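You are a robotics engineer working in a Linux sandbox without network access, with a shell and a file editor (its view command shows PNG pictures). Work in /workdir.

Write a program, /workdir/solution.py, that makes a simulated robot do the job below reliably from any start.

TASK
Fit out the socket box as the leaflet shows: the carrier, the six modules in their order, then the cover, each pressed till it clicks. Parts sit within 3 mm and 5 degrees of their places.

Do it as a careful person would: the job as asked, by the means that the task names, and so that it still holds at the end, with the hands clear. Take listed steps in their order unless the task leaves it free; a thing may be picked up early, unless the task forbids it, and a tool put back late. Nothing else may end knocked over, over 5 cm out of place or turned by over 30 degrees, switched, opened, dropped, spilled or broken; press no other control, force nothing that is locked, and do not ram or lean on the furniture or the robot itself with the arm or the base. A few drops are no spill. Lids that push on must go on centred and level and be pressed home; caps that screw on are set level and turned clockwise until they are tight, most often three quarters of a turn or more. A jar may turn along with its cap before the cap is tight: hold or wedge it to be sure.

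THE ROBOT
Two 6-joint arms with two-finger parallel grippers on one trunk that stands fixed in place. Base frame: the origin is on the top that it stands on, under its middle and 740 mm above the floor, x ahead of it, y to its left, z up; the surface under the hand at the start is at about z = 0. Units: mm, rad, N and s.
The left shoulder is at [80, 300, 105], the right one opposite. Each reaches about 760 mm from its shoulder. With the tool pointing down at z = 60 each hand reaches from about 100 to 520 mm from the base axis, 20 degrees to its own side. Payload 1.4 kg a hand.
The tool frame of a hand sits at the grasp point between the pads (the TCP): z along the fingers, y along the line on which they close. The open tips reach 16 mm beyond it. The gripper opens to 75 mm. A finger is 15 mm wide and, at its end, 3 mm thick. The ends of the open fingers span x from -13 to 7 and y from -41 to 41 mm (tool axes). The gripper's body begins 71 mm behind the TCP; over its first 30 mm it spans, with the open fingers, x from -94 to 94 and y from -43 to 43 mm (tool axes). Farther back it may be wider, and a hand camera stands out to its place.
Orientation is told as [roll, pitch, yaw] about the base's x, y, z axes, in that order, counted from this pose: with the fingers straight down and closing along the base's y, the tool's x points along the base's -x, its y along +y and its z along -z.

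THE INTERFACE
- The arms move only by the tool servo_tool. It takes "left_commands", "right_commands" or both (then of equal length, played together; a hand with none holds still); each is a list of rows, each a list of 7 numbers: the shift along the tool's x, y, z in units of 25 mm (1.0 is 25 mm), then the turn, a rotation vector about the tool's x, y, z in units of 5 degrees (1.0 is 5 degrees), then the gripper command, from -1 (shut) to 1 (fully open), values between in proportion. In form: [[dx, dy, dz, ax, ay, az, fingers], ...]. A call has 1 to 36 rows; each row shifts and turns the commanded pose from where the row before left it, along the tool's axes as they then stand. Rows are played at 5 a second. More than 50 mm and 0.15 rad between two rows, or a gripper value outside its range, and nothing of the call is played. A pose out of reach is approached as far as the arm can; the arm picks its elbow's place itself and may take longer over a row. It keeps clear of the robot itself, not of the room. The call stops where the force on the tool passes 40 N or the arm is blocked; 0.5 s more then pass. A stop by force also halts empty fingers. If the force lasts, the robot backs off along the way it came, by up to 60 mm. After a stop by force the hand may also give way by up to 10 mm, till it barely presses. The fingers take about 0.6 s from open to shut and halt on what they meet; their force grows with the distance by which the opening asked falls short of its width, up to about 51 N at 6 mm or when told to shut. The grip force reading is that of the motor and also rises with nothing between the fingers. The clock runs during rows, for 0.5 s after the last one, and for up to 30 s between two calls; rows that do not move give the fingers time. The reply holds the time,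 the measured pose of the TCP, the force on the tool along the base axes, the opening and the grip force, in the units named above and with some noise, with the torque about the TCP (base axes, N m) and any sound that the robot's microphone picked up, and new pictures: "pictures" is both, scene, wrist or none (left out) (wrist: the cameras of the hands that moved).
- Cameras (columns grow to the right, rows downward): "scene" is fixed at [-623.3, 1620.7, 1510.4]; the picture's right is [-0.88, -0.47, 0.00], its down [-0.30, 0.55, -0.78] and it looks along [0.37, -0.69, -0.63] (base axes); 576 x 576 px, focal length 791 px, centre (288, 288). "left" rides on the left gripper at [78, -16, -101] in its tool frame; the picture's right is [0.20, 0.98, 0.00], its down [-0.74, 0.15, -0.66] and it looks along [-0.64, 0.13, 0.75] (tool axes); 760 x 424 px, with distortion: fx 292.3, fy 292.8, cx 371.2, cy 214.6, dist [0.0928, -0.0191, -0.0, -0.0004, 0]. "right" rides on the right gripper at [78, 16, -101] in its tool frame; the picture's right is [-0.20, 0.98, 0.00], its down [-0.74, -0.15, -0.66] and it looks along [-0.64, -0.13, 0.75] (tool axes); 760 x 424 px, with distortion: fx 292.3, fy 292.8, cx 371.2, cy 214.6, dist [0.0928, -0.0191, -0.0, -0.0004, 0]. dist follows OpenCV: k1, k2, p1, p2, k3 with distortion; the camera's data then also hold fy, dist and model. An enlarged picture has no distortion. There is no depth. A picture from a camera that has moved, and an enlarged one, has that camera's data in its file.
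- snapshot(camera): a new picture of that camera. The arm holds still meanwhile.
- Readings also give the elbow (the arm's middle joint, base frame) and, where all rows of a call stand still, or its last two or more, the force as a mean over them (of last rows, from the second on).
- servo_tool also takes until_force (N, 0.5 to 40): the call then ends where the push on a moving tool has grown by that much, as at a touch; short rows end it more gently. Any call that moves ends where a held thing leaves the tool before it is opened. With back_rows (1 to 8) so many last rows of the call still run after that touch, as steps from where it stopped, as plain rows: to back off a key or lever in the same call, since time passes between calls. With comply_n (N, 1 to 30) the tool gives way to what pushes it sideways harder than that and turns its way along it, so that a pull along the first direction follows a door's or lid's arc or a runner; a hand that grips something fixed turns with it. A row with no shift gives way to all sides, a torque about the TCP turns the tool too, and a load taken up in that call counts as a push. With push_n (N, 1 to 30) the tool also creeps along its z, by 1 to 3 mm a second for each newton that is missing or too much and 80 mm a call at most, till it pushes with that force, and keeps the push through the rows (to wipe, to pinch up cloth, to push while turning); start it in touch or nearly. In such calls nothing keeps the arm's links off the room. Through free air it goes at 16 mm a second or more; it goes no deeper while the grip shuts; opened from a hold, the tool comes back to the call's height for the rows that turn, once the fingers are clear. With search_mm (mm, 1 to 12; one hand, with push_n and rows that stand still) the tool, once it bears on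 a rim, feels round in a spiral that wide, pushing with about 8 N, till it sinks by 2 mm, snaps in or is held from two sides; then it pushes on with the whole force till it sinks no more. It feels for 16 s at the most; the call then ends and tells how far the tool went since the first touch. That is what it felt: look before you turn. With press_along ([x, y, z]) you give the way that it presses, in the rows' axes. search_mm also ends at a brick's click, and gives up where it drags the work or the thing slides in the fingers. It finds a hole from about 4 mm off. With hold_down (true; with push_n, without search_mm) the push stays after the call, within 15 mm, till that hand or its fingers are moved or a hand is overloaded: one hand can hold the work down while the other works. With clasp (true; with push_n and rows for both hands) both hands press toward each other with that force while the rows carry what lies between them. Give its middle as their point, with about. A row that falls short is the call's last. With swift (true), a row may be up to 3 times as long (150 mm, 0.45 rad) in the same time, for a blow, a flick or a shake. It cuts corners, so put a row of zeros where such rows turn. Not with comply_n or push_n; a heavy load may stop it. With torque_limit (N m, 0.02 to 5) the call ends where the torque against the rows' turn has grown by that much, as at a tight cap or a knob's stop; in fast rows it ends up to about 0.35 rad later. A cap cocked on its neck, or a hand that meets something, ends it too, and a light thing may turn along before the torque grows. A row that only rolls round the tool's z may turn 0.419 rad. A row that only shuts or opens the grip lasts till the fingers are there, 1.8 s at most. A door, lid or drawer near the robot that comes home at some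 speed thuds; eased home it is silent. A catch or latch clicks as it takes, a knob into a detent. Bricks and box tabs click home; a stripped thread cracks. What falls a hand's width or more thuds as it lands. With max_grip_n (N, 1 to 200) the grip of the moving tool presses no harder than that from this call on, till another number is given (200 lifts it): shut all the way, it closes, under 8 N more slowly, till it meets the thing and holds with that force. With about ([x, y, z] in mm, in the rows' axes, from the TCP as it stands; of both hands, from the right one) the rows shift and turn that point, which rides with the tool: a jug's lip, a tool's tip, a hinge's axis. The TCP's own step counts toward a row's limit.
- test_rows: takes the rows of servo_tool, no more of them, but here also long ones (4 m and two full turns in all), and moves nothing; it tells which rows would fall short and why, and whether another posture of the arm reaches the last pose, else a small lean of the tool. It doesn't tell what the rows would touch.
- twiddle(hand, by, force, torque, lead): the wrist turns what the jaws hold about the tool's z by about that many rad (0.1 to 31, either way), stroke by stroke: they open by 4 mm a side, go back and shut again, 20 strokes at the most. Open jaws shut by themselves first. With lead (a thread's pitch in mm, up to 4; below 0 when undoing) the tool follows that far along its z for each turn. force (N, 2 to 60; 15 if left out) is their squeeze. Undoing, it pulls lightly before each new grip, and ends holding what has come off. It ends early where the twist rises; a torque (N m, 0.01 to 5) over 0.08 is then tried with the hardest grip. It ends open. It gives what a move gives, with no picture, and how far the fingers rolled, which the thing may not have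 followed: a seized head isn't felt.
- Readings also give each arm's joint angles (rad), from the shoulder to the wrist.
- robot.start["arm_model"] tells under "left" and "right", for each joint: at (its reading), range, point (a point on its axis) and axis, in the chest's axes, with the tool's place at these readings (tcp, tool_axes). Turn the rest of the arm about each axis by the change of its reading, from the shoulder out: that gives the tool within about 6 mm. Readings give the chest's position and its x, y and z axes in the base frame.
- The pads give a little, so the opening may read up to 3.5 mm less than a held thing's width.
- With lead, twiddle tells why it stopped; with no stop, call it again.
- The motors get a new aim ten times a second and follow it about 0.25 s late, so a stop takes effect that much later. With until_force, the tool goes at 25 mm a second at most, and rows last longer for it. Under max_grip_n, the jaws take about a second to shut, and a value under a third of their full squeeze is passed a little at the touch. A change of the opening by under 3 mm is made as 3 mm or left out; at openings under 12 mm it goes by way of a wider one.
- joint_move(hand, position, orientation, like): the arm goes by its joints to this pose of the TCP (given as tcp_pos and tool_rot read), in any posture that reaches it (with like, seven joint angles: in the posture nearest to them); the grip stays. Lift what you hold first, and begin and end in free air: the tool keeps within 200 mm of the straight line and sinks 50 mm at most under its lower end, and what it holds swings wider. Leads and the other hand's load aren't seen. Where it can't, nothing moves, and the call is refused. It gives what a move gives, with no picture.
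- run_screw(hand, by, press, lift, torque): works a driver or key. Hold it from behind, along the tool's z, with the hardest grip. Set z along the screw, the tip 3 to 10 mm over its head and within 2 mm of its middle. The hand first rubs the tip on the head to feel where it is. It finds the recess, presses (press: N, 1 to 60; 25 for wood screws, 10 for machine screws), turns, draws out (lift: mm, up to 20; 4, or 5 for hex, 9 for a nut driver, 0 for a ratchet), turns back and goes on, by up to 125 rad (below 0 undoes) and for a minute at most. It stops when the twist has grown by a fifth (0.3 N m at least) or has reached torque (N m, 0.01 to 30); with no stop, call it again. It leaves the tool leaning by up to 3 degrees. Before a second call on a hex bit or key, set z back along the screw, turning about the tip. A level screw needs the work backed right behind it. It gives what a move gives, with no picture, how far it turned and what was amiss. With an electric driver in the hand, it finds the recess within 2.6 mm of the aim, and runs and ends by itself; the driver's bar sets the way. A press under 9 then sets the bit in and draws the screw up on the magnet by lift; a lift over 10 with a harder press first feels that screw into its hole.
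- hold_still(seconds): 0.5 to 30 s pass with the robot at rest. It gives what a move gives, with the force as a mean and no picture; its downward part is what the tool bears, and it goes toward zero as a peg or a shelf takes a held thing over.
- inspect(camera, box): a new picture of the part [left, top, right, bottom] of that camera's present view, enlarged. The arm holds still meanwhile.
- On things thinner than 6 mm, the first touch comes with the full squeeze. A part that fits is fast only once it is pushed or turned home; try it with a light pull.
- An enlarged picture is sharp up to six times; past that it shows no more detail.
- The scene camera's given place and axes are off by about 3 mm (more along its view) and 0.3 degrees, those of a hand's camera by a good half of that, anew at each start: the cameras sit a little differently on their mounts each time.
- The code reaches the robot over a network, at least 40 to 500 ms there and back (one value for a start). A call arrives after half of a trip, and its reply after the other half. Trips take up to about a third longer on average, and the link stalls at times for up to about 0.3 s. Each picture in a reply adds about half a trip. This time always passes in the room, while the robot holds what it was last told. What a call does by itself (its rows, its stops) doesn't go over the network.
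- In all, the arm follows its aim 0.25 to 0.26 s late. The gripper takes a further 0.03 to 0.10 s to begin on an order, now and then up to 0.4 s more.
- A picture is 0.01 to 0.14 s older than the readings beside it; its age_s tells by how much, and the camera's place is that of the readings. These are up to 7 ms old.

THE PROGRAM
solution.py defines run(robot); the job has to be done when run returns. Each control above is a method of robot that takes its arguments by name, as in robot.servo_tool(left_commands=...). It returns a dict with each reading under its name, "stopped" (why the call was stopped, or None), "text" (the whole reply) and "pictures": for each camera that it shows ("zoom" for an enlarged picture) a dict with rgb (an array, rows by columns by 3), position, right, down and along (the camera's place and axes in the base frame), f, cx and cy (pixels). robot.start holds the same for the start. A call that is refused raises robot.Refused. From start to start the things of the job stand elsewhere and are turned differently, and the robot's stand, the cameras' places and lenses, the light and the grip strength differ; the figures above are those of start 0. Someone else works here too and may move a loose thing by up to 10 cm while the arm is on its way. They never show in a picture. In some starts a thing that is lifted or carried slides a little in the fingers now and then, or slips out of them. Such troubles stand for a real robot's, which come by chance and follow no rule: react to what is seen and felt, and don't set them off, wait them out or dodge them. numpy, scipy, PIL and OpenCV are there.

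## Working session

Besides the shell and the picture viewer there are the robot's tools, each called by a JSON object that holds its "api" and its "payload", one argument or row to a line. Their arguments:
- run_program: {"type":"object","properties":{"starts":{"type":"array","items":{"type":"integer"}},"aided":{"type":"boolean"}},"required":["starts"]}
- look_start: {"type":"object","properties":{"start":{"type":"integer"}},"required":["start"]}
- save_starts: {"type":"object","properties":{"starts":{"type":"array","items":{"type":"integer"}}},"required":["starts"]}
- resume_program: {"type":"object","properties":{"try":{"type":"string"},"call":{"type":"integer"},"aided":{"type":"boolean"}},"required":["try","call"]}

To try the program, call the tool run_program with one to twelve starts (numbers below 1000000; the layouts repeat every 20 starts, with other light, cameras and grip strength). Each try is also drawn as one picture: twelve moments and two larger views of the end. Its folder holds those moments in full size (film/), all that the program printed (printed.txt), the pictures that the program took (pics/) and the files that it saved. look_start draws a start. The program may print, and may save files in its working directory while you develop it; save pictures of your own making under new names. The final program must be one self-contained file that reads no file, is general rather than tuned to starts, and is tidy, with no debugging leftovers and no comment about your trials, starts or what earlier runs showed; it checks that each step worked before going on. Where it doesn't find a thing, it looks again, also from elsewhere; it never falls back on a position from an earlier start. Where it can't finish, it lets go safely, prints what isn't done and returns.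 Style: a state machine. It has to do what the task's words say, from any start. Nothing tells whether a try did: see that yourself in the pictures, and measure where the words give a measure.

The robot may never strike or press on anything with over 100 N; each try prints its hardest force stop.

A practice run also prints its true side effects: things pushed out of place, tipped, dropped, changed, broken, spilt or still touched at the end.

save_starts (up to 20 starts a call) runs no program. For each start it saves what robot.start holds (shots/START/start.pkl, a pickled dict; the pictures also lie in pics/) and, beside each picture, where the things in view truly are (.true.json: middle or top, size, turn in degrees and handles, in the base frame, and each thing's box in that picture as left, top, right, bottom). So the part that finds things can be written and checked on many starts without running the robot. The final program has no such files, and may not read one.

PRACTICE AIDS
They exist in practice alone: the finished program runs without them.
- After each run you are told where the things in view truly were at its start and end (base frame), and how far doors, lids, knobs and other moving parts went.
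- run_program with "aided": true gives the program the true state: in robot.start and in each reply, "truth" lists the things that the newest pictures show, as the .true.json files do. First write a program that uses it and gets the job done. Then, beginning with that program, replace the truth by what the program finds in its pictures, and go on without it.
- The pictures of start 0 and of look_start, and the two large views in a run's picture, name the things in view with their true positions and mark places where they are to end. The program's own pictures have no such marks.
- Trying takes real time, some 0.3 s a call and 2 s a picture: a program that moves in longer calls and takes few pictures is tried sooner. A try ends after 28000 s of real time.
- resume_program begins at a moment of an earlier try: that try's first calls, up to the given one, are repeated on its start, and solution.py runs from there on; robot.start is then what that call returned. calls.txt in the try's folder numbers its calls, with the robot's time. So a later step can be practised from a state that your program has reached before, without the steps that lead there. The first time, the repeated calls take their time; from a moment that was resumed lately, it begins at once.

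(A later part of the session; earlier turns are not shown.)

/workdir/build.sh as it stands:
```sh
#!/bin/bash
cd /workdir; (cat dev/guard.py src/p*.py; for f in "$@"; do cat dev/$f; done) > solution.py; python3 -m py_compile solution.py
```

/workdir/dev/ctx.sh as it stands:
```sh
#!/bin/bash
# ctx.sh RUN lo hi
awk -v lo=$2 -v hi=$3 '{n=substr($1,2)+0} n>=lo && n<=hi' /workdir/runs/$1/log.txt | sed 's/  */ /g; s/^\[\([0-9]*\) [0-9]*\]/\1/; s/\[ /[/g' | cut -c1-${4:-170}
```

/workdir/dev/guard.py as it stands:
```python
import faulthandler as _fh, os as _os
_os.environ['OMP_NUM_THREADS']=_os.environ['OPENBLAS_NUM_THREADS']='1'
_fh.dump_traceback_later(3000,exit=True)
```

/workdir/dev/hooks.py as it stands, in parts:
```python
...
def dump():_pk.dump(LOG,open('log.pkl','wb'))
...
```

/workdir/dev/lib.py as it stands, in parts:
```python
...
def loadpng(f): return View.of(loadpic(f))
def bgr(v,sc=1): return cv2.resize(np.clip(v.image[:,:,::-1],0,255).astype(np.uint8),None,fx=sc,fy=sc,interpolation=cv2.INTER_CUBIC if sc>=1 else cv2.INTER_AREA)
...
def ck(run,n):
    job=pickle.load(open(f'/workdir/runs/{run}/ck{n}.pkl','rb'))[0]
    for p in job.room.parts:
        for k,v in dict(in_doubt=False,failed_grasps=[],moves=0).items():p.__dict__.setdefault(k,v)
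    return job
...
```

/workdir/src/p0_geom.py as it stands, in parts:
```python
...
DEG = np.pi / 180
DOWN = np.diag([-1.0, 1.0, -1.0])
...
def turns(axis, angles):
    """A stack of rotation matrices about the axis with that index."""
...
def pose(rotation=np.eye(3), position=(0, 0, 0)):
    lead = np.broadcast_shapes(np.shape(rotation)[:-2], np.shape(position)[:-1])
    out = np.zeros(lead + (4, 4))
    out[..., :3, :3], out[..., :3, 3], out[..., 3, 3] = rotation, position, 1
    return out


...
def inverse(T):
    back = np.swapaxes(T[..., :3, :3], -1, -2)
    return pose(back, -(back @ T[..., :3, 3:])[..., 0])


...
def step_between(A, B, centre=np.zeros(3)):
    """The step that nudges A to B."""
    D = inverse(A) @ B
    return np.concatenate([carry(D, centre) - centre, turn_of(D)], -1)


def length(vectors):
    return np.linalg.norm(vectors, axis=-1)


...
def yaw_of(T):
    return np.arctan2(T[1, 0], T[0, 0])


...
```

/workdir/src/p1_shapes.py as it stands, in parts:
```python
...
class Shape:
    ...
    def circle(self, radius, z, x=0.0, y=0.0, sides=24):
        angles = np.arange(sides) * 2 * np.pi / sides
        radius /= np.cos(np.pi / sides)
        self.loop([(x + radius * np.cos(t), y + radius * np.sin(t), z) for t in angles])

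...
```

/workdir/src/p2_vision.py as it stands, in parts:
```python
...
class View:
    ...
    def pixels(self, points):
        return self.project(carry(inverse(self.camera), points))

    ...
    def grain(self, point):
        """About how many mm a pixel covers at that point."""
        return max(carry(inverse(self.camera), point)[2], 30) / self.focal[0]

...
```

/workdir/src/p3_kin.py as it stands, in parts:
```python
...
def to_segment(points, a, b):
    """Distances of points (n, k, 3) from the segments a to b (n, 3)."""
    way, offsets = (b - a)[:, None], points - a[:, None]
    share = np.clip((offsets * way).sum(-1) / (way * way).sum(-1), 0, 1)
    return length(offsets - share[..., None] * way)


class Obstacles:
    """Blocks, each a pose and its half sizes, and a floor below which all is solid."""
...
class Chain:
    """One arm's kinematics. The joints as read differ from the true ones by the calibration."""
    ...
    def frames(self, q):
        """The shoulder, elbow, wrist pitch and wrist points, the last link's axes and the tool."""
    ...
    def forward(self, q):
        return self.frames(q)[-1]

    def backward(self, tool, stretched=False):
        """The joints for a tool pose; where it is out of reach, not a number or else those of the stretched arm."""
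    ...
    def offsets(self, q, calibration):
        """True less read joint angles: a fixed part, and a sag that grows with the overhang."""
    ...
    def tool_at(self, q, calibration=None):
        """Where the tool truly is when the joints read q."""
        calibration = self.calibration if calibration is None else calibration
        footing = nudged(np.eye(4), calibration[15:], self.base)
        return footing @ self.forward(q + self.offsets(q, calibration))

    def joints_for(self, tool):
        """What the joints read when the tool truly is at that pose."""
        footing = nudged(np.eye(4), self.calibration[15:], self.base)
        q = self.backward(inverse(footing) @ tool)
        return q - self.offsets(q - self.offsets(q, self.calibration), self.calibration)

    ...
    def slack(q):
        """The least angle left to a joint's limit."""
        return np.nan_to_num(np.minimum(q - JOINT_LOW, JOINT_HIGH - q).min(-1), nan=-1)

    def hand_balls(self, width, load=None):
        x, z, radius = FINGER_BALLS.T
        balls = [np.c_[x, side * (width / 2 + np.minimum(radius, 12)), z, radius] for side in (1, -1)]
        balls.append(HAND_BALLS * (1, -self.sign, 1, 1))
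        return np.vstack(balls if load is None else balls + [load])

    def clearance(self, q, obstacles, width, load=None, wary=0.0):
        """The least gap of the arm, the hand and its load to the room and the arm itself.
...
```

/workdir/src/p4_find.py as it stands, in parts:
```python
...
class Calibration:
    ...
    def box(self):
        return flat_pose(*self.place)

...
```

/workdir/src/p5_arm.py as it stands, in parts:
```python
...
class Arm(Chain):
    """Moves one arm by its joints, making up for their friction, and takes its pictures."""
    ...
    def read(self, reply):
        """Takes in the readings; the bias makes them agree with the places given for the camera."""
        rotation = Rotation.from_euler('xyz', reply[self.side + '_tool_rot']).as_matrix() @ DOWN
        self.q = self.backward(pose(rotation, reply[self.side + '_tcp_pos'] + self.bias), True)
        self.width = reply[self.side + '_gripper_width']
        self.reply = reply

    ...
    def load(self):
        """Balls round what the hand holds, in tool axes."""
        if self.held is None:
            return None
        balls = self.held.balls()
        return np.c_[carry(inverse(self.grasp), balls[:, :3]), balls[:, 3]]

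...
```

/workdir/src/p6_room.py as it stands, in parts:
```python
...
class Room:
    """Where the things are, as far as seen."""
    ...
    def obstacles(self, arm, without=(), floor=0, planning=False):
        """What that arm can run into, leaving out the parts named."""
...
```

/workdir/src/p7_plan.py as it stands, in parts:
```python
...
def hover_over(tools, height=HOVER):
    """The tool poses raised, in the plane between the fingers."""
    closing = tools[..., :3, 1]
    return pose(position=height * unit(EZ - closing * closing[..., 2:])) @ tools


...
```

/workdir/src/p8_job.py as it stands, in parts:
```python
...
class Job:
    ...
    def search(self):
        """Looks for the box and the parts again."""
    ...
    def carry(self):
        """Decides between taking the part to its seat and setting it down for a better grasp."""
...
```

```bash
cd /workdir; dev/ctx.sh 028_start61 190 325 190 | grep -v leant; dev/ctx.sh 028_start58 955 1030 200
```

```text
194 box white 0.67 [0.2 -1.6 -0.3 -0. -0. 0.3] 
194 over [0.4 1.9 0.6] [-0.1 1.6 26.5 0. 0.3 -0.6] F [2.6, 2.7, 0.6] w 44.0
196 box white 0.67 [0.2 -1.7 -0.2 -0. -0. 0.2] 
196 over [0.8 1.9 0.3] [-0.6 1.7 27.1 -0.1 0.4 -0.5] F [-3.6, -3.8, -4.7] w 44.0
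203 box white 0.67 [-0.2 0.1 -0.3 -0. -0. -0.1] 
203 over [0.2 0.1 1.6] [0.1 -0. 28.5 0.1 0.3 0.3] F [-2.9, -3.6, -1.1] w 44.0
203 == lower 
204 lowered False [0.4 0.2 2.1 0. 0. 0.1] F [5.2, 5.8, 4.6] w 44.0
204 == press white socket
205 pushed 8 False [1. 0.4 -0.1 0. -0.2 0.1] F [0.1, 0.1, 10.1] w 44.0
206 TEXT None heard: snap
206 pushed 14 True [1.1 -0.6 -1.7 0. -0.4 0.2] F [0.7, 0.7, 21.0] w 44.0
207 lowered True [0.3 0.3 0.7 0.1 0.1 0.1] F [0.5, -1.7, -0.4] w 44.0
209 == verify white socket
210 == choose 
210 CHOICE black rocker right cost 12.6 lean 60 tool tilt 46 seat inf
210 == pick 
213 watch black 0.60 [-0.7 -1. -0.8 0.4 0.8 0.8] [0.4 1.3 1.5] tilt 106/106 yaw -2
214 TEXT None right hand out of reach, approached as far as the arm can: row 4 (row 4: the arm would meet the robot's body; short by 3.0 mm and 0.0 rad)
215 TEXT None right hand out of reach, approached as far as the arm can: row 3 (row 3: the arm would meet the robot's body; short by 5.0 mm and 0.0 rad)
216 watch black 0.49 [0.5 1. -0.5 0.1 0.1 0.1] [1.3 0.5 1.4] tilt 106/106 yaw -2
217 == choose 
217 CHOICE black rocker right cost 13.4 lean 90 tool tilt 19 seat inf
217 == pick 
220 watch black 0.77 [0.5 0.3 0.6 -0.1 -1.3 0. ] [1. 0. 0.8] tilt 105/106 yaw -5
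223 watch black 0.76 [0.2 0.1 0.1 0.1 0.3 -0. ] [1. -0.1 0.6] tilt 105/106 yaw -4
224 == choose 
224 CHOICE black rocker right cost 14.0 lean 60 tool tilt 46 seat inf
224 == pick 
227 watch black 0.72 [-1.1 -1.3 -0.1 -0.1 0.6 0. ] [0.5 1.3 1.5] tilt 105/106 yaw -3
230 watch black 0.51 [0.7 1.2 -0.3 0.1 0.4 -0. ] [1.3 0.1 1.1] tilt 106/106 yaw -3
231 == choose 
231 CHOICE black rocker left cost 14.1 lean 120 tool tilt 17 seat inf
231 == pick 
237 watch black 0.69 [-0.3 0.2 -0. -0.6 2.1 -1.9] [1.3 -0. 1.5] tilt 108/106 yaw 6
240 watch black 0.70 [0.4 -0.5 -0.3 0. 0.9 -1.4] [1.5 0.5 1.1] tilt 109/106 yaw 10
250 down [0.1 -0.3 0.8]
251 grip 44.2 44.5
253 hold black 0.75 0.65 [0. -0.2 -0.4 -0.2 0.8 0.6] inhand [-11.3 -0.6 6. ] [-0.7 -57.3 -0.3]
253 == carry 
253 carry inf 13.272938917194342
253 == set_down 
255 hold black 0.77 0.76 [-0.6 -0.2 0.1 0.3 0.1 0.3] inhand [-10.8 -0.4 5.6] [-1. -57.3 0. ]
261 watch black 0.76 [3.7 -2.1 -0.4 -0.5 -1.8 -1.5] [-1.4 2.9 -2.8] tilt 88/85 yaw -51
261 == choose 
261 CHOICE black rocker right cost 8.6 lean 40 tool tilt 48 seat inf
261 == pick 
266 watch black 0.82 [-4.9 -0.9 -1.9 -0.2 -1.7 2. ] [-2.1 4.9 2.1] tilt 87/85 yaw -1
269 watch black 0.82 [0.5 0.5 1.2 0.2 -0.3 0.1] [-1.6 3.7 1.7] tilt 86/85 yaw 1
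270 == choose 
270 CHOICE black rocker left cost 8.8 lean 50 tool tilt 36 seat inf
270 == pick 
275 watch black 0.80 [2.5 0.8 2.1 0.6 1.2 -0.5] [-0.7 1.5 -0.7] tilt 88/85 yaw -10
278 watch black 0.78 [0.5 0.8 -0.5 -0.7 1.9 -0.3] [0. 2. -1.1] tilt 89/85 yaw -53
292 down [-0.3 0.3 -2.1]
293 grip 43.8 44.5
295 hold black 0.78 0.75 [0.6 0.5 -0.2 0.1 0.9 0.8] inhand [7.7 0.2 22.9] [-0. 57.3 -0.1]
295 == carry 
295 carry inf 6.7052856135185515
295 == set_down 
297 hold black 0.73 0.61 [-1.4 -0.1 0.5 0.2 -0.3 1.4] inhand [8.1 0.1 21.5] [1.4 57.3 -0.3]
303 watch black 0.69 [-1.2 0.6 0.5 -0.5 -1.2 -2. ] [0.5 0.8 4.2] tilt 2/0 yaw 0
303 == choose 
303 CHOICE black rocker right cost 1.1 lean 20 tool tilt 22 seat 0.26651450528154974
303 == pick 
308 watch black 0.77 [-0.6 -1. -4.1 0.1 2.6 -0. ] [-0.6 1. 0.1] tilt 1/0 yaw 0
311 watch black 0.76 [0.4 -0.6 -0.9 -0.2 -1.3 -0.2] [-1.1 0.5 -0.9] tilt 0/0 yaw -0
318 down [0.4 0.4 1.6]
319 grip 44.0 44.5
321 hold black 0.70 0.36 [0.8 0.2 1.8 -0.2 0.3 -0.1] inhand [3.8 -0. 22.2] [-0.2 57.3 0.4]
321 == carry 
321 == approach 
323 box black 0.73 [-0.1 -0.1 0.3 -0.1 0.1 0.2] 
324 hold black 0.74 0.71 [-0.2 0.1 -0.1 -0.1 -1.9 0.2] inhand [3.7 -0.1 22.4] [-0. -57.3 0.2]
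324 == steer 
961 down [1. -0.3 0.8]
962 grip 44.1 44.5
964 hold green 0.78 0.51 [-0.7 0.7 0.6 -0. 1. 0.6] inhand [10.9 0.5 15.8] [0.7 57.3 0.1]
964 == carry 
964 carry inf 11.16458494878123
964 == set_down 
967 hold green 0.78 0.77 [0.2 -0. -0.1 0.2 0.6 -0.3] inhand [10.9 0.5 16. ] [0.3 57.3 -0.1]
973 watch green 0.14 [-9.5 0.9 1.3 -0. -1.3 2.1] [1.3 -3.1 18. ] tilt 9/0 yaw 0
973 INTERRUPTED the green pilot light is not as it was
973 == recover 
974 == choose 
974 == recheck 
982 study green 0.70 [-0.3 1.7 -1.5] tilt 0/0 yaw -0
982 == choose 
982 CHOICE green pilot light left cost 0.6 lean 10 tool tilt 10 seat 0.28881906112834554
982 == pick 
985 watch green 0.80 [0.1 -0.1 0.3 -0. -1.3 0.4] [-0.3 1.8 -1.2] tilt 2/0 yaw 0
988 watch green 0.79 [-0.3 0.8 0.3 0.2 -0.2 -0.4] [-0.8 1.1 -1. ] tilt 2/0 yaw -0
990 down [0. -0.3 0.7]
991 grip 44.1 44.5
993 hold green 0.79 0.67 [-0.7 -0. -0.5 -0.3 1.3 0.2] inhand [2.4 -0.1 24.6] [-0.1 -57.3 -0.4]
993 == carry 
993 == approach 
995 box green 0.59 [-0.5 0.4 -0.2 0.2 0. -0.3] 
996 hold green 0.77 0.77 [0.1 0. 0.1 -0.1 0. 0. ] inhand [2.5 -0.1 24.5] [-0.1 -57.3 -0.5]
996 == steer 
998 box green 0.64 [0. 0.7 0.2 -0.2 0. 0.2] 
998 over [0.7 1.2 3.3] [-0.1 1.2 46.3 0.1 0.2 0. ] F [-2.5, 5.8, -2.9] w 44.1
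1000 box green 0.64 [0.1 -0.3 0.4 0.1 -0. 0. ] 
1000 over [0.4 1. 15.6] [0.2 1. 42.6 0. 0.1 -0. ] F [2.0, -2.9, 3.1] w 44.1
1004 box green 0.60 [0. 0.1 0.2 0. 0. -0. ] 
1004 over [0.5 0.3 1. ] [1.1 0.2 26.1 -0.1 -0.1 -0. ] F [0.3, -0.6, -1.8] w 44.1
1004 == lower 
1005 lowered False [-0.5 0.2 6.4 0.2 0.5 -0. ] F [2.2, -2.5, 9.0] w 44.1
1005 == press green pilot light
1006 pushed 8 False [-0.5 -0.7 4.6 0. 0.5 0.1] F [0.6, -1.8, 14.1] w 44.1
1007 TEXT None heard: snap
1007 pushed 14 True [-0.2 -1.5 -2.3 -0.4 0.4 0.1] F [-0.6, 0.9, 15.1] w 44.1
1008 lowered True [-0.9 -0.3 -1.2 -0.1 0.5 -0. ] F [0.3, 0.3, 1.7] w 44.1
1010 == verify green pilot light
1011 == choose 
1011 CHOICE blue dimmer right cost 7.2 lean 40 tool tilt 45 seat inf
1011 == pick 
1017 watch blue 0.80 [-0.4 1.6 -8.1 1.5 0.7 0.2] [-0.7 0.5 -0.9] tilt 86/85 yaw 2
1017 == choose 
1017 CHOICE blue dimmer right cost 8.1 lean 50 tool tilt 36 seat inf
1017 == pick 
1018 TEXT None right hand out of reach, approached as far as the arm can: row 14 (row 14: the arm would meet the robot's body; short by 3.0 mm and 0.105 rad)
1020 INTERRUPTED the arm fell short
1020 REFUSED joint_move it found no way there; nothing moved
1021 TEXT None right hand out of reach, approached as far as the arm can: row 1 (row 1: the arm would meet the robot's body; short by 21.0 mm and 0.087 rad)
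```

```bash
cd /workdir; cat > dev/t_lean.py <<'E'
exec(open('/workdir/dev/lib.py').read())
def show(run,n):
    job=ck(run,n);arm=job.arm;part=job.part
    goal=part.pose@job.plan.grasps.poses[job.choice]
    for h in(45,18,0):
        q=arm.joints_for(hover_over(goal,h));fr=arm.frames(q+arm.offsets(q,arm.calibration))
        print(run,n,arm.side,h,'q',q,'elbow',fr[1].round(),'pitch',fr[2].round(),'wrist',fr[3].round(),'tcp',fr[5][:3,3].round(),'clr',arm.clearance(q[None],job.room.obstacles(arm,(part,)),55).round())
    return job
job=show('028_start61',270);print(job.room.box[:3,3],yaw_of(job.room.box)/DEG,job.room.leaflet[:3,3],job.arms[1].q,job.arms[1].parked)
show('028_start61',210);show('028_start58',306);show('028_start58',331);show('028_start58',1017);show('028_start57',208)
E
python3 dev/t_lean.py; ls runs/028_start61/film | head -20; sed -n 279,281p runs/028_start61/calls.txt
```

```text
028_start61 270 left 45 q [-0.85  0.27  0.4   1.4   0.42  0.56] elbow [119. 234. 360.] pitch [271.  62. 256.] wrist [248.  89. 191.] tcp [246. 222.  82.] clr [-131.]
028_start61 270 left 18 q [-0.85  0.32  0.46  1.3   0.42  0.56] elbow [127. 225. 356.] pitch [271.  62. 229.] wrist [248.  89. 164.] tcp [246. 222.  55.] clr [-131.]
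028_start61 270 left 0 q [-0.85  0.35  0.49  1.23  0.42  0.56] elbow [133. 218. 353.] pitch [271.  62. 211.] wrist [247.  88. 146.] tcp [246. 221.  37.] clr [-113.]
[314.29  25.84   1.57] -130.03757140368188 [578.81  46.22   0.  ] [ 1.16  0.6  -0.15  0.31  0.31 -0.31] [-1.15 -0.33  0.25  1.39  0.02 -0.03]
028_start61 210 right 45 q [ 1.19 -0.62  0.99  0.76 -0.68  0.7 ] elbow [  10. -425.  319.] pitch [ 103. -193.  287.] wrist [ 114. -164.  220.] tcp [ 204. -166.   73.] clr [32.]
028_start61 210 right 18 q [ 1.17 -0.62  1.1   0.63 -0.67  0.68] elbow [   8. -424.  319.] pitch [ 103. -198.  260.] wrist [ 115. -168.  193.] tcp [ 205. -171.   47.] clr [25.]
028_start61 210 right 0 q [ 1.16 -0.61  1.17  0.54 -0.67  0.66] elbow [   8. -421.  321.] pitch [ 103. -201.  242.] wrist [ 116. -171.  176.] tcp [ 206. -174.   29.] clr [7.]
028_start58 306 right 45 q [ 1.77 -0.45  0.88  1.27 -0.77  1.87] elbow [  79. -392.  343.] pitch [  30. -150.  293.] wrist [  32. -161.  220.] tcp [ 119. -154.   72.] clr [29.]
028_start58 306 right 18 q [ 1.77 -0.4   0.97  1.14 -0.77  1.87] elbow [  77. -382.  348.] pitch [  29. -148.  266.] wrist [  32. -160.  193.] tcp [ 119. -152.   45.] clr [25.]
028_start58 306 right 0 q [ 1.77 -0.36  1.02  1.05 -0.77  1.87] elbow [  75. -373.  352.] pitch [  29. -147.  248.] wrist [  31. -159.  175.] tcp [ 118. -151.   27.] clr [7.]
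028_start58 331 right 45 q [ 1.56 -0.47  0.83  1.18 -0.59  1.56] elbow [  59. -399.  340.] pitch [  62. -149.  307.] wrist [  62. -149.  233.] tcp [ 120. -149.   71.] clr [36.]
028_start58 331 right 18 q [ 1.56 -0.44  0.93  1.06 -0.59  1.56] elbow [  59. -393.  343.] pitch [  61. -149.  280.] wrist [  61. -149.  206.] tcp [ 120. -148.   44.] clr [25.]
028_start58 331 right 0 q [ 1.56 -0.42  0.99  0.97 -0.59  1.56] elbow [  59. -387.  346.] pitch [  61. -149.  262.] wrist [  61. -149.  188.] tcp [ 120. -148.   26.] clr [7.]
028_start58 1017 right 45 q [-0.02 -0.31  0.94  0.97  0.64  1.49] elbow [   1. -299.  357.] pitch [ 233. -302.  259.] wrist [ 230. -302.  185.] tcp [ 224. -169.   77.] clr [51.]
028_start58 1017 right 18 q [-0.01 -0.24  1.01  0.83  0.64  1.49] elbow [  16. -299.  361.] pitch [ 233. -302.  232.] wrist [ 229. -302.  158.] tcp [ 223. -169.   50.] clr [24.]
028_start58 1017 right 0 q [-0.01 -0.19  1.06  0.73  0.64  1.49] elbow [  30. -300.  364.] pitch [ 233. -302.  214.] wrist [ 229. -302.  140.] tcp [ 223. -169.   32.] clr [6.]
028_start57 208 right 45 q [ 0.5  -1.01  1.06  0.92 -0.36  0.78] elbow [-118. -400.  244.] pitch [  97. -279.  293.] wrist [ 133. -259.  232.] tcp [ 208. -255.   77.] clr [15.]
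028_start57 208 right 18 q [ 0.54 -1.01  1.16  0.82 -0.38  0.82] elbow [-114. -407.  245.] pitch [ 100. -275.  267.] wrist [ 135. -254.  205.] tcp [ 209. -250.   50.] clr [7.]
028_start57 208 right 0 q [ 0.57 -1.    1.23  0.75 -0.39  0.84] elbow [-109. -410.  248.] pitch [ 102. -273.  250.] wrist [ 135. -251.  188.] tcp [ 210. -247.   32.] clr [1.]
00_0s.png
01_34s.png
02_72s.png
03_124s.png
04_191s.png
05_278s.png
06_445s.png
07_615s.png
08_812s.png
09_948s.png
10_1111s.png
11_1184s.png
279 583.7 s servo_tool
280 585.7 s servo_tool
281 586.8 s servo_tool
```

```bash
cd /workdir; cat > solution.py <<'E'
def run(robot):
    r=robot.start
    print({k:v for k,v in r.items() if k not in('pictures','truth','arm_model')}.get('text'))
    robot.snapshot(camera='scene')
    robot.inspect(camera='scene',box=[150,120,400,370])
    robot.snapshot(camera='right')
    robot.snapshot(camera='left')
E
```

```text
(no output)
```

{"api": "resume_program", "payload": {
  "try": "028_start61",
  "call": 290,
  "aided": true
}}

```text
start 61: the program ran to its end; ended at 597 s after 4 calls; force stops 0; side effects: ss carrier is still touched; picture: runs/029_start61/film.png
truly, at the start (base frame, mm): socket box middle [315.0, 24.0, 29.0], turned -130.0 degrees; carrier frame middle [238.0, 281.0, 16.0], turned 144.0 degrees; white power socket middle [400.0, -332.0, 28.0], turned 165.0 degrees; yellow charger module middle [293.0, -194.0, 20.0], turned 120.0 degrees; green pilot light middle [380.0, -195.0, 29.0], turned -90.0 degrees; blue dimmer module middle [336.0, -291.0, 20.0], turned 12.0 degrees; red power socket middle [254.0, -275.0, 28.0], turned 135.0 degrees; cover frame middle [439.0, 385.0, 19.0], turned 54.0 degrees; socket cover board middle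 [333.0, 322.0, 5.0], turned -93.0 degrees; socket module board middle [330.0, -270.0, 5.0], turned -90.0 degrees; socket strip leaflet middle [574.0, 39.0, 133.0], turned -88.0 degrees
truly, at the end (base frame, mm): socket box middle [315.0, 24.0, 29.0], turned -130.0 degrees; carrier frame middle [315.0, 24.0, 59.0], turned -130.0 degrees; white power socket middle [360.0, 77.0, 61.0], turned -130.0 degrees; black rocker module middle [249.0, 238.0, 20.0], turned 90.0 degrees; yellow charger module middle [293.0, -194.0, 20.0], turned 120.0 degrees; red power socket middle [254.0, -275.0, 28.0], turned 135.0 degrees; cover frame middle [439.0, 385.0, 19.0], turned 54.0 degrees; socket cover board middle [333.0, 322.0, 5.0], turned -93.0 degrees; socket module board middle [330.0, -270.0, 5.0], turned -90.0 degrees; socket strip leaflet middle [574.0, 39.0, 133.0], turned -88.0 degrees
time: 596.3
left_tcp_pos: [249.2, 218.5, 36.2]
left_tool_rot: [0.052, 0.677, -1.503]
left_wrist_force: [0.1, -1.0, 8.1]
left_wrist_torque: [0.13, 0.14, 0.05]
left_gripper_width: 57.1
left_grasp_force: 0.1
left_joint angles: [0.859, 0.403, 0.0, 2.028, 1.253, 2.002, -0.541]
left_elbow: [141.1, 205.9, 348.0]
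right_tcp_pos: [140.4, -479.6, 183.5]
right_tool_rot: [0.002, -0.264, -1.126]
right_wrist_force: [0.5, -2.1, 1.7]
right_wrist_torque: [-0.06, -0.07, 0.07]
right_gripper_width: 57.0
right_grasp_force: 0.0
right_joint angles: [-1.152, -0.328, 0.0, 1.848, 1.358, 1.56, -0.026]
right_elbow: [34.0, -241.1, 355.0]
left joints allow a turn about the tool's z of: [1.396, -2.793]
the left forearm leant on something, up to 14 N
chest position: [-0.0, -0.1, 104.7]
chest axes: [[1.0, 0.0, 0.0001], [0.0, 1.0, 0.0], [-0.0001, 0.0, 1.0]]
```

```bash
cd /workdir; ls runs/029_start61/pics; python3 - <<'E'
import cv2,glob,numpy as np
fs=sorted(glob.glob('/workdir/runs/029_start61/pics/*.png'))[-4:]
ims=[cv2.imread(f) for f in fs];print([i.shape for i in ims])
H=max(i.shape[0] for i in ims[:2])
a=np.hstack([cv2.resize(i,(700,700)) for i in ims[:2]]);cv2.imwrite('/workdir/pics/a.png',a)
E
```

```text
335_scene.json
335_scene.png
336_zoom.json
336_zoom.png
337_right.json
337_right.png
338_left.json
338_left.png
[(576, 576, 3), (576, 576, 3), (424, 760, 3), (424, 760, 3)]
```

View /workdir/pics/a.png

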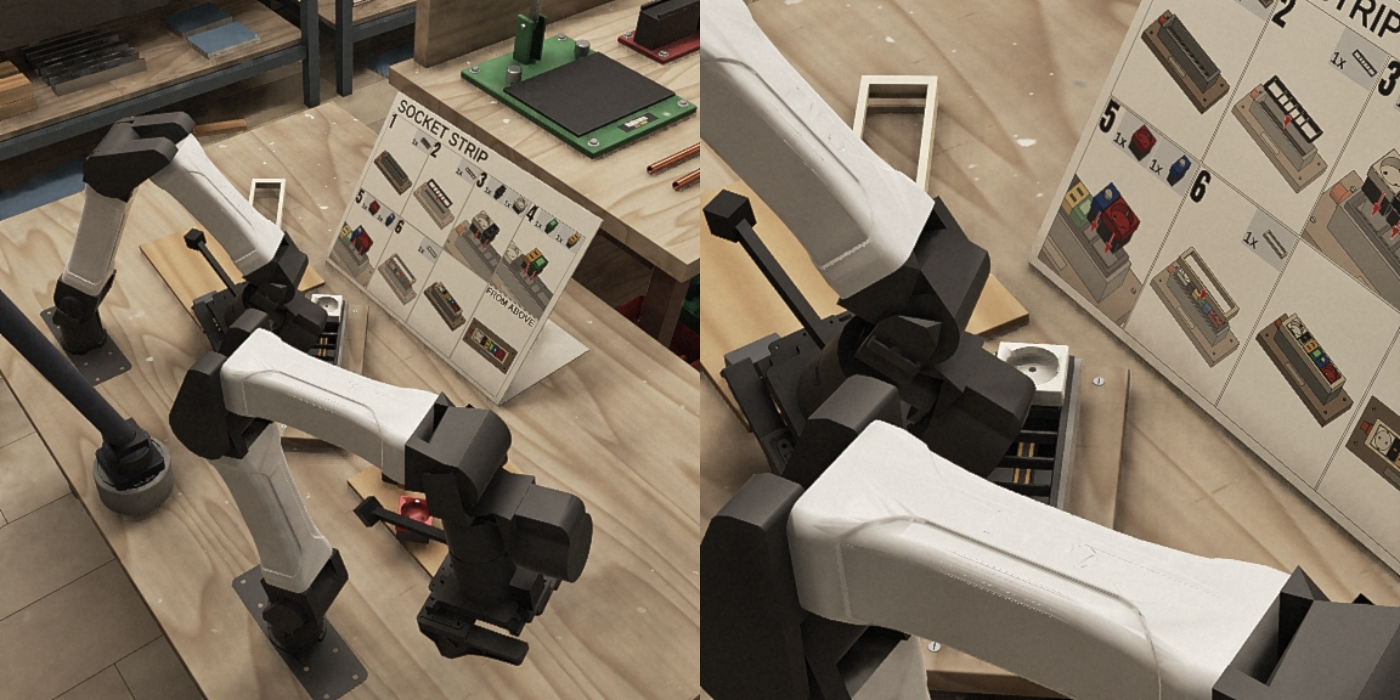

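```bash
cd /workdir; cat > dev/t_arm.py <<'E'
exec(open('/workdir/dev/lib.py').read())
job=ck('028_start61',270)
def qof(side,r):
    return Chain(side).backward(pose(Rotation.from_euler('xyz',r[1]).as_matrix()@DOWN,r[0]))
Q={'left':qof('left',([249.2, 218.5, 36.2],[0.052, 0.677, -1.503])),'right':qof('right',([140.4, -479.6, 183.5],[0.002, -0.264, -1.126]))}
v=loadpng('/workdir/runs/029_start61/pics/335_scene.png');sc=2.4;im=bgr(v,sc)
im=np.clip(255*(im/255.)**.6,0,255).astype(np.uint8)
for arm in job.arms:
    q=Q[arm.side];print(q)
    shoulder, elbow, pitch, wrist, last, _ = arm.frames(q + arm.offsets(q, arm.calibration))
    hand=arm.hand_balls(57);pts=np.vstack([carry(arm.tool_at(q),hand[:,:3]),wrist+40*last[:,2],pitch,0.67 * pitch + 0.33 * elbow,0.33 * pitch + 0.67 * elbow, elbow, (elbow + shoulder) / 2])
    rad=np.r_[hand[:, 3], 48, 48, 40, 40, 55, 50];print(wrist,wrist+40*last[:,2],carry(inverse(job.room.box),wrist+40*last[:,2]),last[:,2])
    for p,r in zip(pts,rad):
        c=(v.pixels(p)+.5)*sc-.5;cv2.circle(im,tuple(c.astype(int)),int(r/v.grain(p)*sc),(0,255,0),1,cv2.LINE_AA)
cv2.imwrite('/workdir/pics/a.png',im[200:,:1300])
E
python3 dev/t_arm.py
```

```text
[-0.86  0.4   0.46  1.25  0.43  0.54]
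[250.72  81.58 139.45] [273.3   55.71 118.94] [  3.54 -50.53 117.39] [ 0.56 -0.65 -0.51]
[-1.15 -0.33  0.28  1.36  0.01 -0.02]
[ 139.73 -477.54  355.39] [ 155.61 -512.9   365.28] [514.69 225.28 363.38] [ 0.4  -0.88  0.25]
```

View /workdir/pics/a.png

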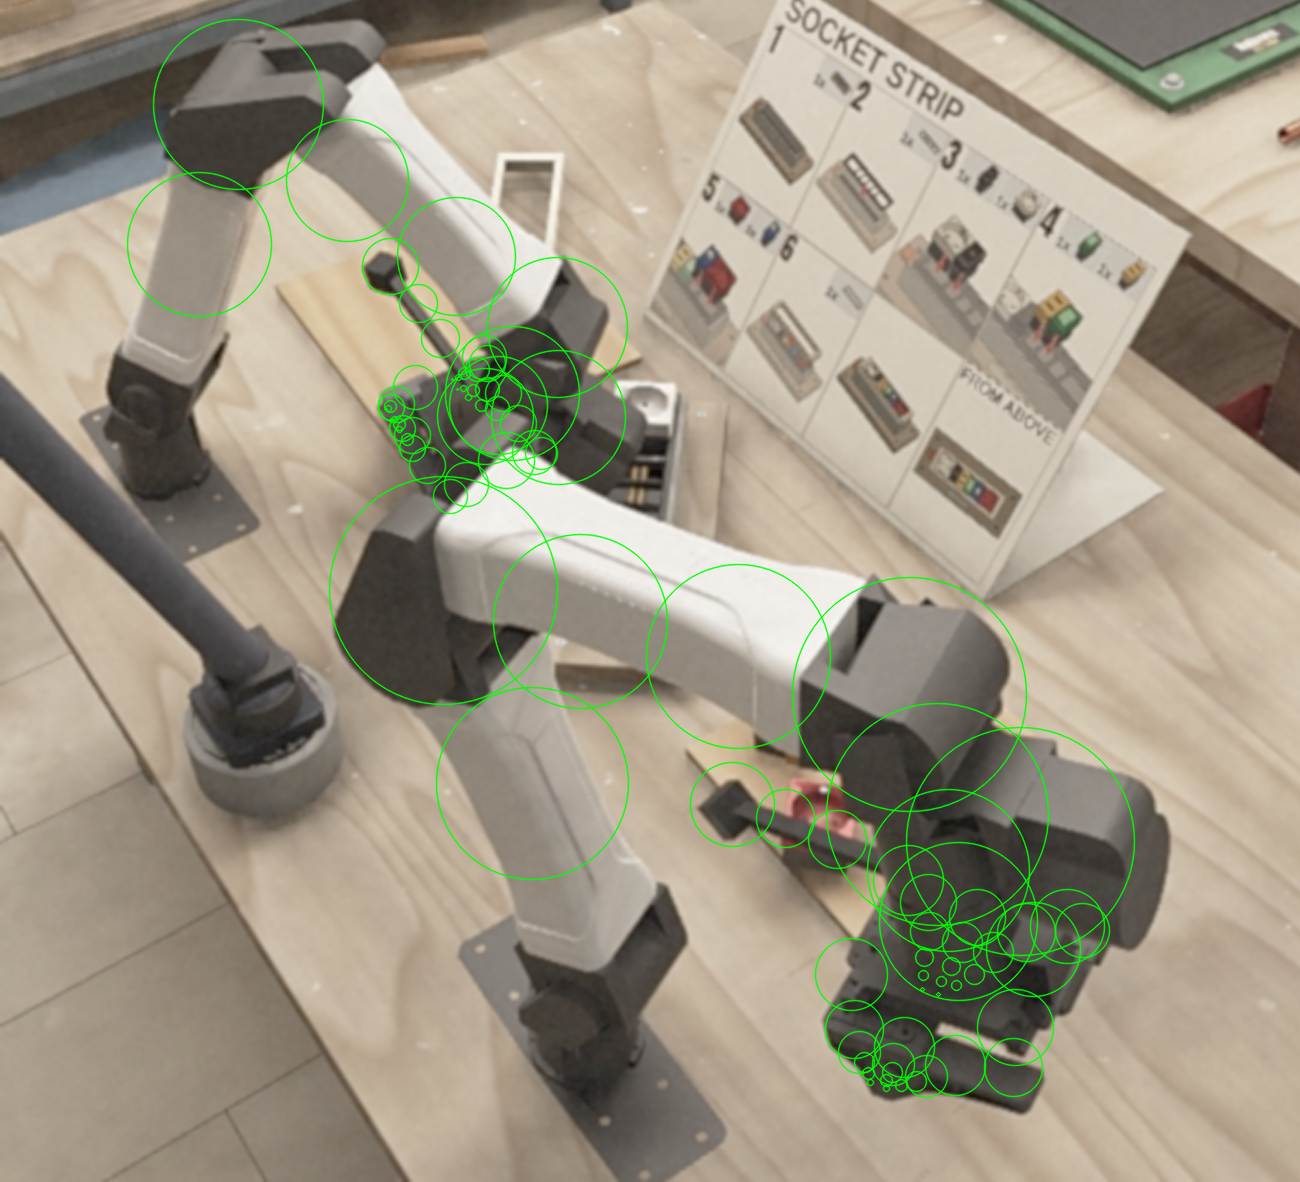

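```bash
cd /workdir; cat > dev/x5.py <<'E'
def run(robot):
    arm=Arm(robot,'right')
    for goal in ([1.77,-0.36,1.02,1.05,-0.77,1.87],[1.19,-0.62,1.2,0.5,-0.68,0.7],[0.57,-1.0,1.3,0.75,-0.39,0.84],[0.,-.5,1.3,1.2,0,0]):
        path=np.linspace(arm.q,goal,37);P=arm.forward(path)
        rows=step_between(P[:-1],P[1:])/np.repeat([25,5*DEG],3);rows=np.c_[rows,np.ones(36)*.5]
        r=robot.test_rows(right_commands=rows.tolist());print({k:v for k,v in r.items() if k not in('truth',)})
        path=path[[0,-1]];P=arm.forward(path)
        rows=step_between(P[:-1],P[1:])/np.repeat([25,5*DEG],3);rows=np.c_[rows,np.ones(1)*.5]
        r=robot.test_rows(right_commands=rows.tolist());print(r['text'])
E
./build.sh x5.py
```

```text
(no output)
```

{"api": "run_program", "payload": {
  "starts": [58],
  "aided": true
}}

```text
start 58: the program ran to its end; ended at 4 s after 8 calls; force stops 0; side effects: none; picture: runs/030_start58/film.png
truly, at the start (base frame, mm): socket box middle [248.0, 35.0, 29.0], turned 179.0 degrees; carrier frame middle [212.0, 253.0, 16.0], turned 56.0 degrees; white power socket middle [393.0, -270.0, 25.0], turned -93.0 degrees; black rocker module middle [166.0, -291.0, 17.0], turned -180.0 degrees; yellow charger module middle [249.0, -274.0, 20.0], turned 88.0 degrees; green pilot light middle [299.0, -180.0, 20.0], turned 173.0 degrees; blue dimmer module middle [228.0, -161.0, 20.0], turned 93.0 degrees; red power socket middle [340.0, -100.0, 26.0], turned 138.0 degrees; cover frame middle [333.0, 333.0, 19.0], turned -84.0 degrees; socket cover board middle [282.0, 327.0, 5.0], turned -84.0 degrees; socket module board middle [280.0, -220.0, 5.0], turned -90.0 degrees; socket strip leaflet middle [527.0, 103.0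, 133.0], turned -91.0 degrees
truly, at the end (base frame, mm): socket box middle [248.0, 35.0, 29.0], turned 179.0 degrees; carrier frame middle [212.0, 253.0, 16.0], turned 56.0 degrees; white power socket middle [393.0, -270.0, 25.0], turned -93.0 degrees; black rocker module middle [166.0, -291.0, 17.0], turned -180.0 degrees; yellow charger module middle [249.0, -274.0, 20.0], turned 88.0 degrees; green pilot light middle [299.0, -180.0, 20.0], turned 173.0 degrees; blue dimmer module middle [228.0, -161.0, 20.0], turned 93.0 degrees; red power socket middle [340.0, -100.0, 26.0], turned 138.0 degrees; cover frame middle [333.0, 333.0, 19.0], turned -84.0 degrees; socket cover board middle [282.0, 327.0, 5.0], turned -84.0 degrees; socket module board middle [280.0, -220.0, 5.0], turned -90.0 degrees; socket strip leaflet middle [527.0, 103.0, 133.0], turned -91.0 degrees
s)", 'pictures': {}}
right hand would fall short: row 1 (row 1: the arm would meet the robot's body; short by 24.0 mm and 0.052 rad; no clear posture reaches the last pose from here; it does with the tool turned by [-0.262, 0.384, -0.227] rad about the base axes)
{'stopped': None, 'text': "right hand would fall short: row 33, 34, 35, 36 (row 33: the arm would meet the robot's body; short by 4.0 mm and 0.017 rad; no clear posture reaches the last pose from here; it does with the tool turned by [-0.175, -0.07, -0.192] rad about the base axes)", 'right hand would fall short': "row 33, 34, 35, 36 (row 33: the arm would meet the robot's body; short by 4.0 mm and 0.017 rad; no clear posture reaches the last pose from here; it does with the tool turned by [-0.175, -0.07, -0.192] rad about the base axes)", 'pictures': {}}
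right hand would fall short: row 1 (row 1: the arm would meet the robot's body; short by 43.0 mm and 0.14 rad; no clear posture reaches the last pose from here; it does with the tool turned by [-0.175, -0.07, -0.192] rad about the base axes)
{'stopped': None, 'text': "right hand would fall short: row 34, 35, 36 (row 34: the arm would meet the robot's body; short by 5.0 mm and 0.017 rad; no clear posture reaches the last pose from here; it does with the tool turned by [-0.192, 0.087, -0.157] rad about the base axes)", 'right hand would fall short': "row 34, 35, 36 (row 34: the arm would meet the robot's body; short by 5.0 mm and 0.017 rad; no clear posture reaches the last pose from here; it does with the tool turned by [-0.192, 0.087, -0.157] rad about the base axes)", 'pictures': {}}
right hand would fall short: row 1 (row 1: the arm would meet the robot's body; short by 27.0 mm and 0.087 rad; no clear posture reaches the last pose from here; it does with the tool turned by [-0.192, 0.087, -0.157] rad about the base axes)
{'stopped': None, 'text': "right hand would fall short: row 24, 25, 26, 27, 28, 29, 30, 31, 32, 33, 34, 35, 36 (row 24: the arm would meet the robot's body; short by 9.0 mm and 0.017 rad; no clear posture reaches the last pose from here)", 'right hand would fall short': "row 24, 25, 26, 27, 28, 29, 30, 31, 32, 33, 34, 35, 36 (row 24: the arm would meet the robot's body; short by 9.0 mm and 0.017 rad; no clear posture reaches the last pose from here)", 'pictures': {}}
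right hand would fall short: row 1 (row 1: the arm would meet the robot's body; short by 156.0 mm and 0.175 rad; no clear posture reaches the last pose from here)
```

```bash
cd /workdir; cat > dev/x5.py <<'E'
import re,pickle
def run(robot):
    rng=np.random.default_rng(int(robot.start['left_tcp_pos'][0]*10));out=[]
    for side in('right','left'):
        arm=Arm(robot,side)
        def test(path):
            P=arm.forward(path)
            rows=step_between(P[:-1],P[1:])/np.repeat([25,5*DEG],3);rows=np.c_[rows,np.ones(len(rows))*.5]
            try:t=robot.test_rows(**{side+'_commands':rows.tolist()})['text']
            except robot.Refused as e:return -1,str(e)
            m=re.search(r'\(row (\d+): ([^;]*);',t)
            return (int(m.group(1)),m.group(2)) if m else (0,t)
        n=200000
        R=turns(0,rng.uniform(-1.1,1.1,n))@turns(1,rng.uniform(-1.1,1.1,n))@turns(2,rng.uniform(-np.pi,np.pi,n))@DOWN
        p=np.c_[rng.uniform(40,400,n),arm.sign*rng.uniform(-30,560,n),rng.uniform(15,220,n)]
        q=arm.backward(pose(R,p));ok=(arm.slack(q)>0.02)&(R[:,2,2]<-.4);q=q[ok]
        fr=arm.frames(q);d=np.minimum(length(fr[3][:,:2]-arm.base[:2]),length(fr[3][:,:2]));cam=carry(fr[5],np.array([84,-17*arm.sign,-108.]))
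        d=np.minimum(d,np.minimum(length(cam[:,:2]-arm.base[:2]),length(cam[:,:2])))
        q=q[(d<150)|(rng.random(len(q))<.12)]
        for goal in q[:700]:
            path=np.linspace(arm.q,goal,37);k,why=test(path);qb=None
            if k>2:
                fine=np.vstack([np.linspace(arm.q,path[k-2],21),np.linspace(path[k-2],path[k],17)[1:]]);j,why2=test(fine)
                if j>0:qb=fine[j];why=why2
            out.append((side,arm.q,goal,k,why,qb))
    pickle.dump(out,open('bound.pkl','wb'))
E
./build.sh x5.py
```

```text
(no output)
```

{"api": "run_program", "payload": {
  "starts": [58,61],
  "aided": true
}}

```text
start 58: the program ran to its end; ended at 854 s after 1796 calls; force stops 0; side effects: none; picture: runs/031_start58/film.png
truly, at the start (base frame, mm): socket box middle [248.0, 35.0, 29.0], turned 179.0 degrees; carrier frame middle [212.0, 253.0, 16.0], turned 56.0 degrees; white power socket middle [393.0, -270.0, 25.0], turned -93.0 degrees; black rocker module middle [166.0, -291.0, 17.0], turned -180.0 degrees; yellow charger module middle [249.0, -274.0, 20.0], turned 88.0 degrees; green pilot light middle [299.0, -180.0, 20.0], turned 173.0 degrees; blue dimmer module middle [228.0, -161.0, 20.0], turned 93.0 degrees; red power socket middle [340.0, -100.0, 26.0], turned 138.0 degrees; cover frame middle [333.0, 333.0, 19.0], turned -84.0 degrees; socket cover board middle [282.0, 327.0, 5.0], turned -84.0 degrees; socket module board middle [280.0, -220.0, 5.0], turned -90.0 degrees; socket strip leaflet middle [527.0, 103.0, 133.0], turned -91.0 degrees
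truly, at the end (base frame, mm): socket box middle [248.0, 35.0, 29.0], turned 179.0 degrees; carrier frame middle [212.0, 253.0, 16.0], turned 56.0 degrees; white power socket middle [393.0, -270.0, 25.0], turned -93.0 degrees; black rocker module middle [166.0, -291.0, 17.0], turned -180.0 degrees; yellow charger module middle [249.0, -274.0, 20.0], turned 88.0 degrees; green pilot light middle [299.0, -180.0, 20.0], turned 173.0 degrees; blue dimmer module middle [228.0, -161.0, 20.0], turned 93.0 degrees; red power socket middle [340.0, -100.0, 26.0], turned 138.0 degrees; cover frame middle [333.0, 333.0, 19.0], turned -84.0 degrees; socket cover board middle [282.0, 327.0, 5.0], turned -84.0 degrees; socket module board middle [280.0, -220.0, 5.0], turned -90.0 degrees; socket strip leaflet middle [527.0, 103.0, 133.0], turned -91.0 degrees

start 61: the program ran to its end; ended at 272 s after 1798 calls; force stops 0; side effects: none; picture: runs/031_start61/film.png
truly, at the start (base frame, mm): socket box middle [315.0, 24.0, 29.0], turned -130.0 degrees; carrier frame middle [238.0, 281.0, 16.0], turned 144.0 degrees; white power socket middle [400.0, -332.0, 28.0], turned 165.0 degrees; yellow charger module middle [293.0, -194.0, 20.0], turned 120.0 degrees; green pilot light middle [380.0, -195.0, 29.0], turned -90.0 degrees; blue dimmer module middle [336.0, -291.0, 20.0], turned 12.0 degrees; red power socket middle [254.0, -275.0, 28.0], turned 135.0 degrees; cover frame middle [439.0, 385.0, 19.0], turned 54.0 degrees; socket cover board middle [333.0, 322.0, 5.0], turned -93.0 degrees; socket module board middle [330.0, -270.0, 5.0], turned -90.0 degrees; socket strip leaflet middle [574.0, 39.0, 133.0], turned -88.0 degrees
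truly, at the end (base frame, mm): socket box middle [315.0, 24.0, 29.0], turned -130.0 degrees; carrier frame middle [238.0, 281.0, 16.0], turned 144.0 degrees; white power socket middle [400.0, -332.0, 28.0], turned 165.0 degrees; yellow charger module middle [293.0, -194.0, 20.0], turned 120.0 degrees; green pilot light middle [380.0, -195.0, 29.0], turned -90.0 degrees; blue dimmer module middle [336.0, -291.0, 20.0], turned 12.0 degrees; red power socket middle [254.0, -275.0, 28.0], turned 135.0 degrees; cover frame middle [439.0, 385.0, 19.0], turned 54.0 degrees; socket cover board middle [333.0, 322.0, 5.0], turned -93.0 degrees; socket module board middle [330.0, -270.0, 5.0], turned -90.0 degrees; socket strip leaflet middle [574.0, 39.0, 133.0], turned -88.0 degrees
```

```bash
cd /workdir; cat > dev/t_body.py <<'E'
exec(open('/workdir/dev/lib.py').read())
import collections
B=[e for s in(58,61) for e in pickle.load(open(f'/workdir/runs/031_start{s}/bound.pkl','rb'))]
print(collections.Counter((e[0],e[4][:34] if e[3] else 'free') for e in B))
def flip(side,q):return q if side=='right' else q*np.array([-1,1,1,1,-1,-1])
hit=np.array([flip(e[0],e[5]) for e in B if e[5] is not None and 'body' in e[4]])
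free=np.array([flip(e[0],e[2]) for e in B if e[3]==0])
arm=Chain('right')
own=Obstacles(Room.STANDS,-1000)
if __name__=='__main__':
    print(len(hit),len(free))
    ch=arm.clearance(hit,own,56);cf=arm.clearance(free,own,56)
    print(np.percentile(ch,[0,5,25,50,75,95,100]),np.percentile(cf,[0,5,25,50]))
    sh,el,pi,wr,last,tool=arm.frames(hit);cam=carry(tool,np.array([84,17,-108.]))
    def seg(p,a,b):return to_segment(p[:,None],a,b)[:,0]
    base=arm.base+0*sh;pa,pb=0*sh,0*sh+(0,0,110)
    D=np.c_[seg(cam,sh,el),seg(cam,base,sh),seg(cam,el,pi),seg(cam,pa,pb),seg(wr,sh,el),seg(wr,base,sh),seg(wr,pa,pb)]
    print('cam-upper cam-base cam-fore cam-pole wr-upper wr-base wr-pole')
    for k in range(0,len(hit),12):print(ch[k].round(),D[k].round(),hit[k],cam[k].round(),tool[k,:3,3].round())
E
python3 dev/t_body.py
```

```text
Counter({('left', 'free'): 1020, ('right', 'free'): 986, ('right', "the arm would meet the robot's bod"): 414, ('left', "the arm would meet the robot's bod"): 380})
36 2006
[-36.51 -35.41 -29.31 -22.53   3.72  25.08  33.97] [-31.65  -3.44  20.41  44.32]
cam-upper cam-base cam-fore cam-pole wr-upper wr-base wr-pole
-33.0 [286. 348. 140. 228. 245. 291. 150.] [ 1.79  0.03  0.37  1.28 -0.71 -1.74] [133.   1. 295.] [141.  -9. 158.]
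-34.0 [263. 355. 132. 187. 248. 310.  57.] [ 1.69  0.47  0.26  1.36 -0.81 -1.53] [148.  45. 215.] [175.  -1.  88.]
-22.0 [121. 145. 157. 207. 238. 269. 117.] [ 1.48  0.19  0.5   1.16 -0.03 -0.48] [ 120. -160.  163.] [ 104. -108.   36.]
```

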